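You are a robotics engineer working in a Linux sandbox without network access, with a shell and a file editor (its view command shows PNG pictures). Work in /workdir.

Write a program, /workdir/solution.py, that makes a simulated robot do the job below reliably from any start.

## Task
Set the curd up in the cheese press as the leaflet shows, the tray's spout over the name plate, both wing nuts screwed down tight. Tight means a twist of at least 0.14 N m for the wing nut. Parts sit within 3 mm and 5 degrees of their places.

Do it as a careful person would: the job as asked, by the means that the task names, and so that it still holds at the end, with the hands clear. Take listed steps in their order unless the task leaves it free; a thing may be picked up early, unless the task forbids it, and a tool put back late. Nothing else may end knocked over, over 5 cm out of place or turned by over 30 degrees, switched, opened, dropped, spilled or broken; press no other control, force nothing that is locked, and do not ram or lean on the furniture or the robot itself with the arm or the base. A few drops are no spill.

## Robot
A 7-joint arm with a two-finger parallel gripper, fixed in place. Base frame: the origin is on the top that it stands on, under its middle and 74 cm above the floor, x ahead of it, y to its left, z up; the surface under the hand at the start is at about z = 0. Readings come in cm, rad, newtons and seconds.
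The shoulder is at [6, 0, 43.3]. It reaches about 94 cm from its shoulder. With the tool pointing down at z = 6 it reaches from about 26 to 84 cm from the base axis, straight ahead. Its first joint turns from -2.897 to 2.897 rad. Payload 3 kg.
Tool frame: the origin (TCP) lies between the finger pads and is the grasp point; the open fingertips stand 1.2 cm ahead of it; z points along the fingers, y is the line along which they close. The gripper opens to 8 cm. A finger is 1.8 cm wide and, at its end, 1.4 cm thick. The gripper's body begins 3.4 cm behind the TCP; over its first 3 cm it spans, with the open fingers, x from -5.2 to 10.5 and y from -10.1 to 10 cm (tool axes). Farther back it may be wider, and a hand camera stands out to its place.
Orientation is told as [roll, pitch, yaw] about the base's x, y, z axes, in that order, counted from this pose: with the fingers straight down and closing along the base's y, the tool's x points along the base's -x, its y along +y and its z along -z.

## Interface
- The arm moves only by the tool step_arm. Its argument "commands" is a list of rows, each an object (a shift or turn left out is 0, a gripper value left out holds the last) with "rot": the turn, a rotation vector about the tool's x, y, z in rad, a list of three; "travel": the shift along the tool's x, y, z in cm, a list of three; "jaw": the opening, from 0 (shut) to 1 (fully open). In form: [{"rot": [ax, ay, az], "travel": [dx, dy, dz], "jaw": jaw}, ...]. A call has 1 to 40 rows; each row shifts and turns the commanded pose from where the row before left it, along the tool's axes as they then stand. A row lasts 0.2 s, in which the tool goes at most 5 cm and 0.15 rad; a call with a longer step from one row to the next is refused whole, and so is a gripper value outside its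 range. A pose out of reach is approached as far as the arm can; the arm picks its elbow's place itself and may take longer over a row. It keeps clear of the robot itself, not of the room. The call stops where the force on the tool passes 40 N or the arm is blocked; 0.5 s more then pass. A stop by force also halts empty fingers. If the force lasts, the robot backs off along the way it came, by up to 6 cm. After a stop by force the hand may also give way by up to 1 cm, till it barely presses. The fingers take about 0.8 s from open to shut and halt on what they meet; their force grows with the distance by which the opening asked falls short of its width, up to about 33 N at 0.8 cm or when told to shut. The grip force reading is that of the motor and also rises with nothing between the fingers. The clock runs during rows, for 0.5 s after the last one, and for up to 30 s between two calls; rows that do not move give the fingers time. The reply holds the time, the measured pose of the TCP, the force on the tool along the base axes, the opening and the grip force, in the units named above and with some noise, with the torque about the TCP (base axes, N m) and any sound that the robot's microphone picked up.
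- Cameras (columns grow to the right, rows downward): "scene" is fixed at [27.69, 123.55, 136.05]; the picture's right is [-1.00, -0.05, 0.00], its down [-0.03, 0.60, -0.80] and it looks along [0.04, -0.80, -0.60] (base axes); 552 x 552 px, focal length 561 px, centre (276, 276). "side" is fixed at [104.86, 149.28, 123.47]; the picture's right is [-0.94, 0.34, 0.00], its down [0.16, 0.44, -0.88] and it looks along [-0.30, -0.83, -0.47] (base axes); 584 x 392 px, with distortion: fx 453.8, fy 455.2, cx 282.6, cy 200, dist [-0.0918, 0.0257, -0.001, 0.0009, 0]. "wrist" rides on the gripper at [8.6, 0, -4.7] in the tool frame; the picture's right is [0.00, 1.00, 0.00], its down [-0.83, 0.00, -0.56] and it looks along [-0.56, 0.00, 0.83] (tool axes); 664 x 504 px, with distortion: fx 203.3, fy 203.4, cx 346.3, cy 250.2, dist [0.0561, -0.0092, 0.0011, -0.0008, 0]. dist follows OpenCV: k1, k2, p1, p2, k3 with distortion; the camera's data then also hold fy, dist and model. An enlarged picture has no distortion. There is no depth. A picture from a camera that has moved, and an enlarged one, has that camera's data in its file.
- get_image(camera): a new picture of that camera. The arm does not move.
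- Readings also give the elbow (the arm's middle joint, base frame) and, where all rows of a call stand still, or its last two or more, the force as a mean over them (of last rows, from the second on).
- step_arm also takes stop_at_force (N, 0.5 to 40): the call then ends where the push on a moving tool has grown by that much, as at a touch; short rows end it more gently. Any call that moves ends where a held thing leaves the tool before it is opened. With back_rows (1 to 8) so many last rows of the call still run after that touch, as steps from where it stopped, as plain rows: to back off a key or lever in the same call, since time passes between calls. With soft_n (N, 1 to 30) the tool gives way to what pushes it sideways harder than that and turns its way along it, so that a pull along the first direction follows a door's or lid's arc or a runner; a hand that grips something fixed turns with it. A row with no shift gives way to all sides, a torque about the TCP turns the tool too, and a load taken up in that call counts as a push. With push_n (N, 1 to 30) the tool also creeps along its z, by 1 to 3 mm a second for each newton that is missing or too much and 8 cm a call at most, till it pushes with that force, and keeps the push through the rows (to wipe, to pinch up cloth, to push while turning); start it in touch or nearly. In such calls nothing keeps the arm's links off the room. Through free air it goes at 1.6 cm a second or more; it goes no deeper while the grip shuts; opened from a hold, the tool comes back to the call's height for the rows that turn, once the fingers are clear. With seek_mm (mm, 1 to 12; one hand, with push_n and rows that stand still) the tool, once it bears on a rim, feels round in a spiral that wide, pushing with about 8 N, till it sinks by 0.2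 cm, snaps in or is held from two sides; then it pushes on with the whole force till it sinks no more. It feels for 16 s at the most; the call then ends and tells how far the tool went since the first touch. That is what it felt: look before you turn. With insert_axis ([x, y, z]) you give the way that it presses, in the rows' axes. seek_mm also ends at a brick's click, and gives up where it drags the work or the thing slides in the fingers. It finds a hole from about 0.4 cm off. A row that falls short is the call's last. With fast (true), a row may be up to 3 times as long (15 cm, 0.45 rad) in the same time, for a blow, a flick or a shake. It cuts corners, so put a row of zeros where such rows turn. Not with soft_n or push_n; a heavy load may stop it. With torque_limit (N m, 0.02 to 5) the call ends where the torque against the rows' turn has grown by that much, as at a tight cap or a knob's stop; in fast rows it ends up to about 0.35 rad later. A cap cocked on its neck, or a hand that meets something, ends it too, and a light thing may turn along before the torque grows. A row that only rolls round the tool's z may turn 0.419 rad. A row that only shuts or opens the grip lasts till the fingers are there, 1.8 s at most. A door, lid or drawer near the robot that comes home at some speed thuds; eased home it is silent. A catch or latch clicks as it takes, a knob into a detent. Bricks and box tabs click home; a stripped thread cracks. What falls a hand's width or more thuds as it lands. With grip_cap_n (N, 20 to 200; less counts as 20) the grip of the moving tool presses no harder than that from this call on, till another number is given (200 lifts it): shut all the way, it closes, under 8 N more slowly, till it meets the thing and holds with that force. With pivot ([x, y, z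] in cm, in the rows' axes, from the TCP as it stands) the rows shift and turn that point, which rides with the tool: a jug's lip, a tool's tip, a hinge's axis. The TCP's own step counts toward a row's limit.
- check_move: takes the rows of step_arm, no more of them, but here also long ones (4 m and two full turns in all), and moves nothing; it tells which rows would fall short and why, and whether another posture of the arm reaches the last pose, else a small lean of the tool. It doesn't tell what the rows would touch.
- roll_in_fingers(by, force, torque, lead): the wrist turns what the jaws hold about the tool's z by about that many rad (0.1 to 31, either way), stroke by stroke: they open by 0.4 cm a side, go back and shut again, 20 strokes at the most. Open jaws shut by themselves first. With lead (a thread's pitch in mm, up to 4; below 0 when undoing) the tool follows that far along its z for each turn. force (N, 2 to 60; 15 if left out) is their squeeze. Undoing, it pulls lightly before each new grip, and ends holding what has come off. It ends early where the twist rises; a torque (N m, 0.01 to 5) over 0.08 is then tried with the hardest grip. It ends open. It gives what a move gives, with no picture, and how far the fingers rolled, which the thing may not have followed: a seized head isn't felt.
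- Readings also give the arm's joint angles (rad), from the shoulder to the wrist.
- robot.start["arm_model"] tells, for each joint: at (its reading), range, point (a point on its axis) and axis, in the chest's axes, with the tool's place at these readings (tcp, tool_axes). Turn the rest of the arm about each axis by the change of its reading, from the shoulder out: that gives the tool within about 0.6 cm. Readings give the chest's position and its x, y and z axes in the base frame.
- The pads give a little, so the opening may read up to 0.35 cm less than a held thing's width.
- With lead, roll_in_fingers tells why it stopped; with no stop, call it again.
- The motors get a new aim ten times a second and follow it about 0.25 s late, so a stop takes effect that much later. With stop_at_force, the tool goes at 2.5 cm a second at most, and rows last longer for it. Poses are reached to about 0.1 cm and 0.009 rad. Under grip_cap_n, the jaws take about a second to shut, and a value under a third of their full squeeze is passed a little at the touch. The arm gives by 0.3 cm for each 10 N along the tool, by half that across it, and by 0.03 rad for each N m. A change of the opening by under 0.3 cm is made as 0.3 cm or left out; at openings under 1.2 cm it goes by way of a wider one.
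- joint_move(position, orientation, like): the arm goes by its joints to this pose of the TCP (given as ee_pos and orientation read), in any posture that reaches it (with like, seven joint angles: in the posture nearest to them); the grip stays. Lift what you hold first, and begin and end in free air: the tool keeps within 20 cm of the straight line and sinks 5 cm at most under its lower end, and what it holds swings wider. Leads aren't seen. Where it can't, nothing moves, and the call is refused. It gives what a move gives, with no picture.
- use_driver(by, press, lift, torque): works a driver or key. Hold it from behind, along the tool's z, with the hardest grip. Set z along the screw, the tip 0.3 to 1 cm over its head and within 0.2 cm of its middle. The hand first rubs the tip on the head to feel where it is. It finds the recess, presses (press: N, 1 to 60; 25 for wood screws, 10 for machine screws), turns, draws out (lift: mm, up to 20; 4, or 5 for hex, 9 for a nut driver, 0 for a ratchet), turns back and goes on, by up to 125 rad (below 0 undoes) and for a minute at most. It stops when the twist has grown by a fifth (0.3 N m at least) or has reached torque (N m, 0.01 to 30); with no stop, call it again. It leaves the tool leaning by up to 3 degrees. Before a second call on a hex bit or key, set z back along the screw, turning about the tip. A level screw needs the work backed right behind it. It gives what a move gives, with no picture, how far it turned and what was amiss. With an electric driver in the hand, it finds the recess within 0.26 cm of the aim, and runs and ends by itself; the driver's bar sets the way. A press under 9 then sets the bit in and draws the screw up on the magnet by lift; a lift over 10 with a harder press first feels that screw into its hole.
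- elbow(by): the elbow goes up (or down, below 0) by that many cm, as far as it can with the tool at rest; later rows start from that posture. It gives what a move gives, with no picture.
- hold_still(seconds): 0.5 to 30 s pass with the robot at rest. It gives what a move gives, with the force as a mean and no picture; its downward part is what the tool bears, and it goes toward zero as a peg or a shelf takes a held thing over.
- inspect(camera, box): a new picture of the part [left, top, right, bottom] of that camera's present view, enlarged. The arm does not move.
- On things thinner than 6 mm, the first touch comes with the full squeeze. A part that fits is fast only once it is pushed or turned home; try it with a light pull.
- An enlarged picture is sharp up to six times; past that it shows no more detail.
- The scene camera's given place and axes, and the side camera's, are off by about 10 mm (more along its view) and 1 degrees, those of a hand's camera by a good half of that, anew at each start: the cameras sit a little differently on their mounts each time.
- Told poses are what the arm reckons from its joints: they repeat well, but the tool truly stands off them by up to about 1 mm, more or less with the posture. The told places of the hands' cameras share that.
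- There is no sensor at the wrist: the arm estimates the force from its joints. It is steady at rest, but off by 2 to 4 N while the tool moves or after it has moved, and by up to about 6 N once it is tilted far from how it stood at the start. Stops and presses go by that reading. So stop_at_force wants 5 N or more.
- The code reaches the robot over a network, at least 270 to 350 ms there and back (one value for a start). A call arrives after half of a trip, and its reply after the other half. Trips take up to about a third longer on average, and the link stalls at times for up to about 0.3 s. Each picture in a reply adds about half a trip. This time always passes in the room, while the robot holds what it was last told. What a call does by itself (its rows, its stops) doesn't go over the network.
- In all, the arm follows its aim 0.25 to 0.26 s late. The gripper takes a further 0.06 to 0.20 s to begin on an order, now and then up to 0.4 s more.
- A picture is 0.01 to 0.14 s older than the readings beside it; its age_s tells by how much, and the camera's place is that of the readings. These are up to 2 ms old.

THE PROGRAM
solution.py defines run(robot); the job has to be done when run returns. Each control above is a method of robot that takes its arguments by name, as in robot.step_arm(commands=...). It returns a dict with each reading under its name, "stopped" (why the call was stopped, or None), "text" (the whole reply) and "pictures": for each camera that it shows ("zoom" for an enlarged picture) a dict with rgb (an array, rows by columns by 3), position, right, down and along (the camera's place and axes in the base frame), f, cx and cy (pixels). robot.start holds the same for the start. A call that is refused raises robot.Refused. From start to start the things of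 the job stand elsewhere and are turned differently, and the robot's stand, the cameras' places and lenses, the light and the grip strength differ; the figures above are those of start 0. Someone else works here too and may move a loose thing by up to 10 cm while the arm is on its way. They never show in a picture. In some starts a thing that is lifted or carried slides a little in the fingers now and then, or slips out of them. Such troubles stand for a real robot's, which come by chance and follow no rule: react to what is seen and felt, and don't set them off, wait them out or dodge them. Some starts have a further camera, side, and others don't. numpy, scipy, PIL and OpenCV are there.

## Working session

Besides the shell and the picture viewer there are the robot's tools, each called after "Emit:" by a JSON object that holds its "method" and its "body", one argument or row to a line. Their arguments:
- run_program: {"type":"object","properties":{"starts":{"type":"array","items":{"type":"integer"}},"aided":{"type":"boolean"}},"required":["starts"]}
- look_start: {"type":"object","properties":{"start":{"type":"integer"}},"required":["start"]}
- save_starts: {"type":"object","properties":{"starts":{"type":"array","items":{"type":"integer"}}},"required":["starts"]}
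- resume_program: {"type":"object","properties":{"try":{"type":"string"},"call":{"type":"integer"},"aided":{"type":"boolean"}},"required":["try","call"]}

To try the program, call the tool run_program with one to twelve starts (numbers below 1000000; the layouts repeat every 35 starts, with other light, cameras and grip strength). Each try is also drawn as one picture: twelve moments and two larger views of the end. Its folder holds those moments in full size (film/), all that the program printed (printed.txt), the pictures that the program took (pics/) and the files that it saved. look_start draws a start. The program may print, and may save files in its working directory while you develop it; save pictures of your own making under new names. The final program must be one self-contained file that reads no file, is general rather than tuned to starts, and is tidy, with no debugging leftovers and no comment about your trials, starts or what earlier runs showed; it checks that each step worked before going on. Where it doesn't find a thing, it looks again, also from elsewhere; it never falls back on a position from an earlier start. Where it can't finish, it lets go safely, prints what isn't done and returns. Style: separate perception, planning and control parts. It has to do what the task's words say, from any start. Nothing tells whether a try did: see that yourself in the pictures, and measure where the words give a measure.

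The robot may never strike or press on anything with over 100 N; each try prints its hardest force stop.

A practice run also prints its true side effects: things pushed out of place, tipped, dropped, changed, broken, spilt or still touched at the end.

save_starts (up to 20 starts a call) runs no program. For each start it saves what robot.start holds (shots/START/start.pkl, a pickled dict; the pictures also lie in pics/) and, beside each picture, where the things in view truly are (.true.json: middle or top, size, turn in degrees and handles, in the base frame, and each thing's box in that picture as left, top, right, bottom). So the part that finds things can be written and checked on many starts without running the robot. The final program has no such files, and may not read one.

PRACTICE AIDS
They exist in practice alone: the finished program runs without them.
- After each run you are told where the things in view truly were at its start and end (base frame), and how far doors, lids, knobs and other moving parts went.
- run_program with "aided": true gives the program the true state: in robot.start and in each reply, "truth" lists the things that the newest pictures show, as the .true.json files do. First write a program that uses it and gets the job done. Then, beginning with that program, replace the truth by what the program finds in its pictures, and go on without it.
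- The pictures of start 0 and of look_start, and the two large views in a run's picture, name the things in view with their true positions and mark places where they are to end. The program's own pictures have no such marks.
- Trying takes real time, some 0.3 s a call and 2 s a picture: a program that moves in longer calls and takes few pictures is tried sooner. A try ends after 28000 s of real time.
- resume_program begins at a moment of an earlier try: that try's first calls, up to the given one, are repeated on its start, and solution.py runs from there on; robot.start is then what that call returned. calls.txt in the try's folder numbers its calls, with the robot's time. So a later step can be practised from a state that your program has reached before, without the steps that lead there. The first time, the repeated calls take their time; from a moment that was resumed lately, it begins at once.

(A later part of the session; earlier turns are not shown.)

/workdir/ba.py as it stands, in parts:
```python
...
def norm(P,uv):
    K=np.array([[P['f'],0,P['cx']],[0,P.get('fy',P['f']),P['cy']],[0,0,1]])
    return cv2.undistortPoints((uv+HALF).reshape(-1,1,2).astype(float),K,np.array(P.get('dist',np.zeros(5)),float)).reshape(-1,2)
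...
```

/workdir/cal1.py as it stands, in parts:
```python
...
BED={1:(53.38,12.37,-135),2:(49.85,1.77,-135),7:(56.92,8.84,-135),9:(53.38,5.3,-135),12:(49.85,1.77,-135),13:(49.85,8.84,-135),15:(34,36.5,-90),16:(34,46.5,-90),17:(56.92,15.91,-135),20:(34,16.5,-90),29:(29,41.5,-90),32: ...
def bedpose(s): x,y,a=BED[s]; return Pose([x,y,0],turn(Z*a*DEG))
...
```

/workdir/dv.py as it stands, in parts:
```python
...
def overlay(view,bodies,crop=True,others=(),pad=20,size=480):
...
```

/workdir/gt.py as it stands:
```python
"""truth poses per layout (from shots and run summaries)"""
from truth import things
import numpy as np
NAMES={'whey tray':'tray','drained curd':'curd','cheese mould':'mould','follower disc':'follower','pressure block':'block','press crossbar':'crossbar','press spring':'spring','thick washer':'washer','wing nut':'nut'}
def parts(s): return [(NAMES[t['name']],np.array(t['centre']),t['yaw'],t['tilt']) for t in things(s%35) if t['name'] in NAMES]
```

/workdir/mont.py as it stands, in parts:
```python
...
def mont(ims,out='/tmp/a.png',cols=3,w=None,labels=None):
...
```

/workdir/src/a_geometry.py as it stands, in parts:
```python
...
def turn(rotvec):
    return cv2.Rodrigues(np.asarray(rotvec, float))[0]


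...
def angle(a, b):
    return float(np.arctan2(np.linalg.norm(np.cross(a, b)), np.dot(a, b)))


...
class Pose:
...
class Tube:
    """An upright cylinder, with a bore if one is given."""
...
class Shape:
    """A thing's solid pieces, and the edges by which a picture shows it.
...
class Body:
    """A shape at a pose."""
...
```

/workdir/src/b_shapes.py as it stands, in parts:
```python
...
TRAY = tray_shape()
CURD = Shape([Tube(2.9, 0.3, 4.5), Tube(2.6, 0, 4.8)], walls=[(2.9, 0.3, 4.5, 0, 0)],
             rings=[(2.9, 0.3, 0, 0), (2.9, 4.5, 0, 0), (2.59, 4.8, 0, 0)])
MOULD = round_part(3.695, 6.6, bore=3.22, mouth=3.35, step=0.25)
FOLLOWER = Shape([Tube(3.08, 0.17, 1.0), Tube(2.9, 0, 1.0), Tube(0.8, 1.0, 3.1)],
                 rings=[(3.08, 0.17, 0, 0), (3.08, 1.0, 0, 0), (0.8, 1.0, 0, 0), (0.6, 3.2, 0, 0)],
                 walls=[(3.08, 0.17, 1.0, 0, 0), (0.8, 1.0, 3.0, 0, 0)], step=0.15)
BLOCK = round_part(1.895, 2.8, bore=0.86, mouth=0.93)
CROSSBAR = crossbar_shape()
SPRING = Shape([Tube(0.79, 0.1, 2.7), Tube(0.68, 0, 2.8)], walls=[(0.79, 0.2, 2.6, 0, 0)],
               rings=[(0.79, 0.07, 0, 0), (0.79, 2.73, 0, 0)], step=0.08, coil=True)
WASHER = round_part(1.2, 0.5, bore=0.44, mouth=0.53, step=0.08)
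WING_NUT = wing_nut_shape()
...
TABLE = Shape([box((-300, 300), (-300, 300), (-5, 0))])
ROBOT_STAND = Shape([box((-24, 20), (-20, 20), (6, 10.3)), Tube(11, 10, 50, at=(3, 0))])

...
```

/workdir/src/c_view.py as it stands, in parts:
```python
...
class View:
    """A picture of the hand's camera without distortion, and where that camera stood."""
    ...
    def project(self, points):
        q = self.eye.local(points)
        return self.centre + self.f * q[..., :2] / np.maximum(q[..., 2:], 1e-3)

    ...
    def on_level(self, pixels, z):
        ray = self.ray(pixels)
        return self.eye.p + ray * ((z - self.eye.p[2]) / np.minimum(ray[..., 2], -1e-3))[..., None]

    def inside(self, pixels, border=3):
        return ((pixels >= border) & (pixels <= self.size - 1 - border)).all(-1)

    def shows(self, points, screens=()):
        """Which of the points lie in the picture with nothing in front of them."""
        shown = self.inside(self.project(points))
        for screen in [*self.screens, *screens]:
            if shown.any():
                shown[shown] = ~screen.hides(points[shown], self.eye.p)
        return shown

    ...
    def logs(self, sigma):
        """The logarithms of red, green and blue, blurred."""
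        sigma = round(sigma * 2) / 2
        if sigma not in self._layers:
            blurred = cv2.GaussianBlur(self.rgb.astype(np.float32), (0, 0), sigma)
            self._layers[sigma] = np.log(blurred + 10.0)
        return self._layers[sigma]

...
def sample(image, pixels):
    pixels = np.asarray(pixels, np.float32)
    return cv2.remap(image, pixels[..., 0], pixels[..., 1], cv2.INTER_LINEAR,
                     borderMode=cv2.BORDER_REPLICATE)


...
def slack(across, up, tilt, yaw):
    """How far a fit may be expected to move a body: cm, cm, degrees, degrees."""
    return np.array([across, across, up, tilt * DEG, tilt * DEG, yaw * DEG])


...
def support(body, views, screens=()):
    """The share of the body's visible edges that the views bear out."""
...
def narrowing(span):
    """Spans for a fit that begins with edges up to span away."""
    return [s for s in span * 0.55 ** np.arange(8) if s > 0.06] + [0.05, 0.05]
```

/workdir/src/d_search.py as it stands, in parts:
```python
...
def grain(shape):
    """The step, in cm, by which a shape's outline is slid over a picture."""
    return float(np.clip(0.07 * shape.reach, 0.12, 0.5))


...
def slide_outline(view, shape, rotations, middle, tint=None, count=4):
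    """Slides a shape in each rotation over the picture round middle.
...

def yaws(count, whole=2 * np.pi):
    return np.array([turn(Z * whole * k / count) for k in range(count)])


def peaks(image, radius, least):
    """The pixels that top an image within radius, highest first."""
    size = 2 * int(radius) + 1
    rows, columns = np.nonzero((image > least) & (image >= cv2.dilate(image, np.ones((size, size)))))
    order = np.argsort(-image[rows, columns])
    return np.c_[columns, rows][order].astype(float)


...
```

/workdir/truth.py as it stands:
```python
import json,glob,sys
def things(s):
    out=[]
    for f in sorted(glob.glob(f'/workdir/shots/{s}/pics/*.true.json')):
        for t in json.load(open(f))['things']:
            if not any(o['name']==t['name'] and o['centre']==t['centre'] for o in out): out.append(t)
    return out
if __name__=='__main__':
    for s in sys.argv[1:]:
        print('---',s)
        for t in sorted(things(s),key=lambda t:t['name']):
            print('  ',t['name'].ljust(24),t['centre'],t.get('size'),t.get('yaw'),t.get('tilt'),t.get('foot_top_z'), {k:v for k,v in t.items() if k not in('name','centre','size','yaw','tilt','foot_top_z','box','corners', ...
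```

```bash
cd /workdir; python3 - <<'EOF'
s=open('src/b_shapes.py').read()
s=s.replace("ROBOT_STAND = Shape([box((-24, 20), (-20, 20), (6, 10.3)), Tube(11, 10, 50, at=(3, 0))])",
"""ROBOT_STAND = Shape([box((-30, 14.7), (-13.1, 21.7), (6.4, 10)), Tube(8.5, 10, 32, at=(6, 0)),
                     Tube(13, 32, 52, at=(6, 0))])""")
s+='''

def yaws(count, whole=2 * np.pi):
    return np.array([turn(Z * whole * k / count) for k in range(count)])


def attitudes(*sets):
    """Rotations from sets of (headings, over how many degrees, tilt about x, tilt about y)."""
    return np.vstack([yaws(count, whole * DEG) @ turn(Y * roll * DEG) @ turn(X * tilt * DEG)
                      for count, whole, tilt, roll in sets])
'''
open('src/b_shapes.py','w').write(s)
s=open('src/d_search.py').read()
a=s.index('def yaws'); b=s.index('def peaks'); s=s[:a]+s[b:]
open('src/d_search.py','w').write(s)
EOF
cat > t5.py <<'EOF'
from cal1 import *
from gt import parts
M=pickle.load(open('mounts.pkl','rb'))
ROUND=((1,360,0,0),(8,360,11,0),(12,360,22,0))
K=dict(tray=(TRAY,attitudes((72,360,0,0))),curd=(CURD,attitudes(*ROUND)),mould=(MOULD,attitudes(*ROUND)),follower=(FOLLOWER,attitudes(*ROUND)),
 block=(BLOCK,attitudes(*ROUND,(16,180,90,0))),crossbar=(CROSSBAR,attitudes((60,180,0,0),(120,360,28,0))),spring=(SPRING,attitudes((1,360,0,0),(16,180,90,0))),washer=(WASHER,attitudes((1,360,0,0))),
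 nut=(WING_NUT,attitudes((12,180,0,0),(24,360,90,0),(24,360,90,17),(24,360,90,-17),(24,360,65,0),(24,360,115,0))))
out=[];ims={k:[] for k in K}
for s in BED:
    L=pickle.load(open(f'runs/009_start{s}/log.pkl','rb')); B=bedpose(s); t0=time.time()
    V=[View(l['pic'],l['p'],8,Pose(*M[s])) for l in L if l['tag']=='tile']
    for v in V:
        g=B([(x,y,1.2) for x in np.arange(-33,34,1.5) for y in np.arange(-17,14,1.5)]); u=v.project(g[v.shows(g)]); v.grey=np.median(sample(v.logs(1.5),u[None])[0],0)
    for n,c,yaw,tilt in parts(s):
        sh,rots=K[n]; vs=sorted([v for v in V if v.inside(v.project(c),25)],key=lambda v:np.linalg.norm(v.project(c)-v.size/2))
        if not vs: print('unseen',s,n); continue
        res=[]
        for R,px in slide_outline(vs[0],sh,rots,c):
            m=vs[0].on_level(px,c[2]); b=fit(Body(sh,Pose(m-R@sh.middle,R)),vs[:3],narrowing(2*grain(sh)),slack(1,.5,15,15)); res.append((support(b,vs[:3]),b))
        sc,b=max(res,key=lambda r:r[0]); tl=angle(b.pose.axis,Z)/DEG
        err=b.middle-c
        if np.linalg.norm(err)>.35 or min(abs(tl-tilt),abs(180-tl-tilt))>8 or sc<.45: print(s,n,round(sc,2),err,round(tl),tilt,len(vs))
        ims[n].append(overlay(vs[0],[b],size=150,pad=10))
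        for v in vs[:3]:
            P=b.pose(sh.filling); P=P[v.shows(P)]
            if len(P)>10: out.append((s,n,sc,sample(v.logs(1.0),v.project(P)[None])[0]-v.grey,v.grey))
    for v in V:
        g=B([(x,-24,0) for x in np.arange(-40,15,1.5)]); g=g[v.shows(g)]
        if len(g)>10: out.append((s,'table',1,sample(v.logs(1.0),v.project(g)[None])[0]-v.grey,v.grey))
pickle.dump(out,open('col.pkl','wb'))
mont(sum([ims[k] for k in('tray','curd','mould','follower','block','crossbar','spring','washer','nut')],[]),cols=12)
for n in list(K)+['table']:
    D=[o[3] for o in out if o[1]==n]; F=[np.c_[d[:,0]-d[:,1],d[:,2]-d[:,1],d.mean(1)] for d in D]; med=np.array([np.median(f,0) for f in F]); A=np.vstack(F)
    print(n.ljust(9),'sc',np.percentile([o[2] for o in out if o[1]==n],[0,10,50]),'med',np.median(med,0),'medrange',med.min(0),med.max(0),'px10-90',*np.percentile(A,[10,90],axis=0))
G=np.array([o[4] for o in out]); print('grey',np.exp(G).min(0),np.exp(G).max(0))
EOF
time python3 t5.py
```

```text
1 tray 0.55 [ 0.3  -0.19 -0.11] 2 0 2
1 block 0.72 [ 0.08 -0.17 -0.05] 9 0 1
1 spring 0.46 [ 0.2  -0.31 -0.36] 4 0 4
1 washer 0.47 [ 0.07 -0.11 -0.07] 9 0 4
1 nut 0.45 [ 0.   -0.09 -0.25] 111 111 2
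1 nut 0.44 [ 0.05 -0.04 -0.12] 93 90 2
2 mould 0.43 [-0.09 -0.15 -0.2 ] 3 0 2
2 spring 0.55 [ 0.13 -0.09 -0.32] 4 0 2
2 washer 0.38 [ 0.22 -0.02 -0.12] 4 0 3
2 washer 0.41 [ 0.12 -0.01 -0.06] 10 0 3
2 nut 0.43 [ 0.21 -0.14 -0.06] 77 90 2
2 nut 0.44 [ 0.04  0.03 -0.06] 89 90 2
7 spring 0.45 [ 0.25 -0.04 -0.11] 5 0 3
7 washer 0.53 [ 0.11  0.02 -0.11] 9 0 4
7 spring 0.39 [ 0.11  0.1  -0.13] 90 90 2
9 follower 0.59 [ 0.44 -0.72 -0.02] 17 13 1
12 follower 0.62 [-0.31 -0.17 -0.05] 10 18 1
12 spring 0.61 [-0.02  0.01 -0.35] 2 0 2
12 spring 0.45 [0.   0.1  0.09] 1 0 2
12 nut 0.57 [-0.1   0.16 -0.33] 88 90 2
13 mould 0.37 [-0.01 -1.21 -0.34] 18 0 2
15 mould 0.43 [ 0.15 -0.02  0.07] 5 0 2
15 crossbar 0.51 [-0.18  0.31 -0.45] 9 0 2
15 spring 0.48 [-0.01  0.02  0.1 ] 8 0 2
15 washer 0.42 [-0.11  0.08 -0.11] 6 0 3
15 washer 0.46 [-0.06  0.05  0.04] 15 0 2
15 nut 0.33 [ 0.04  0.12 -0.04] 115 122 2
16 washer 0.63 [ 0.03  0.1  -0.11] 10 0 2
20 tray 0.63 [ 1.11 -1.19 -0.26] 1 0 2
29 spring 0.39 [ 0.01 -0.14 -0.25] 90 90 2
32 washer 0.54 [ 0.09 -0.14 -0.09] 9 0 3
32 washer 0.66 [ 0.06 -0.12 -0.03] 10 0 2
tray      sc [0.52 0.55 0.65] med [ 0.02  0.04 -0.05] medrange [-0.01 -0.06 -0.26] [0.09 0.08 0.81] px10-90 [-0.01 -0.02 -0.39] [0.07 0.08 0.71]
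curd      sc [0.62 0.62 0.73] med [ 0.06 -0.12  0.67] medrange [ 0.04 -0.16  0.6 ] [ 0.12 -0.06  1.03] px10-90 [ 0.04 -0.16  0.51] [ 0.08 -0.08  0.78]
mould     sc [0.37 0.43 0.67] med [ 0.04 -0.01  0.44] medrange [ 0.01 -0.09  0.07] [0.18 0.1  0.66] px10-90 [ 0.02 -0.07 -0.42] [0.1  0.04 0.77]
follower  sc [0.59 0.59 0.63] med [ 0.27 -0.32  0.16] medrange [ 0.21 -0.36  0.03] [ 0.31 -0.21  0.36] px10-90 [ 0.23 -0.37 -0.15] [ 0.3  -0.26  0.34]
block     sc [0.57 0.62 0.7 ] med [ 0.27 -0.14 -0.45] medrange [ 0.23 -0.21 -0.61] [ 0.3  -0.09 -0.3 ] px10-90 [ 0.22 -0.21 -0.87] [ 0.31 -0.07 -0.3 ]
crossbar  sc [0.51 0.59 0.72] med [-0.26 -0.12 -0.08] medrange [-0.35 -0.15 -0.31] [-0.01  0.03  0.7 ] px10-90 [-0.34 -0.15 -0.31] [-0.07  0.01  0.47]
spring    sc [0.39 0.45 0.63] med [ 0.95 -0.17 -0.64] medrange [ 0.8  -0.26 -1.02] [ 1.1  -0.08 -0.21] px10-90 [ 0.69 -0.25 -1.16] [ 1.12 -0.06 -0.22]
washer    sc [0.38 0.42 0.58] med [0.04 0.04 0.08] medrange [-0.   -0.02 -0.19] [0.1  0.15 0.57] px10-90 [ 0.01  0.01 -0.1 ] [0.08 0.08 0.33]
nut       sc [0.33 0.44 0.53] med [ 0.28 -0.87 -0.41] medrange [ 0.25 -0.97 -0.84] [ 0.34 -0.71  0.  ] px10-90 [ 0.22 -1.04 -0.82] [ 0.33 -0.61  0.13]
table     sc [1. 1. 1.] med [ 0.18 -0.14  0.59] medrange [ 0.06 -0.17 -0.41] [0.28 0.08 0.78] px10-90 [ 0.15 -0.16  0.42] [ 0.22 -0.05  0.73]
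grey [60.04 59.76 51.36] [105.99 105.98  98.15]
real	0m19.178s
user	0m19.293s
sys	0m0.192s
```

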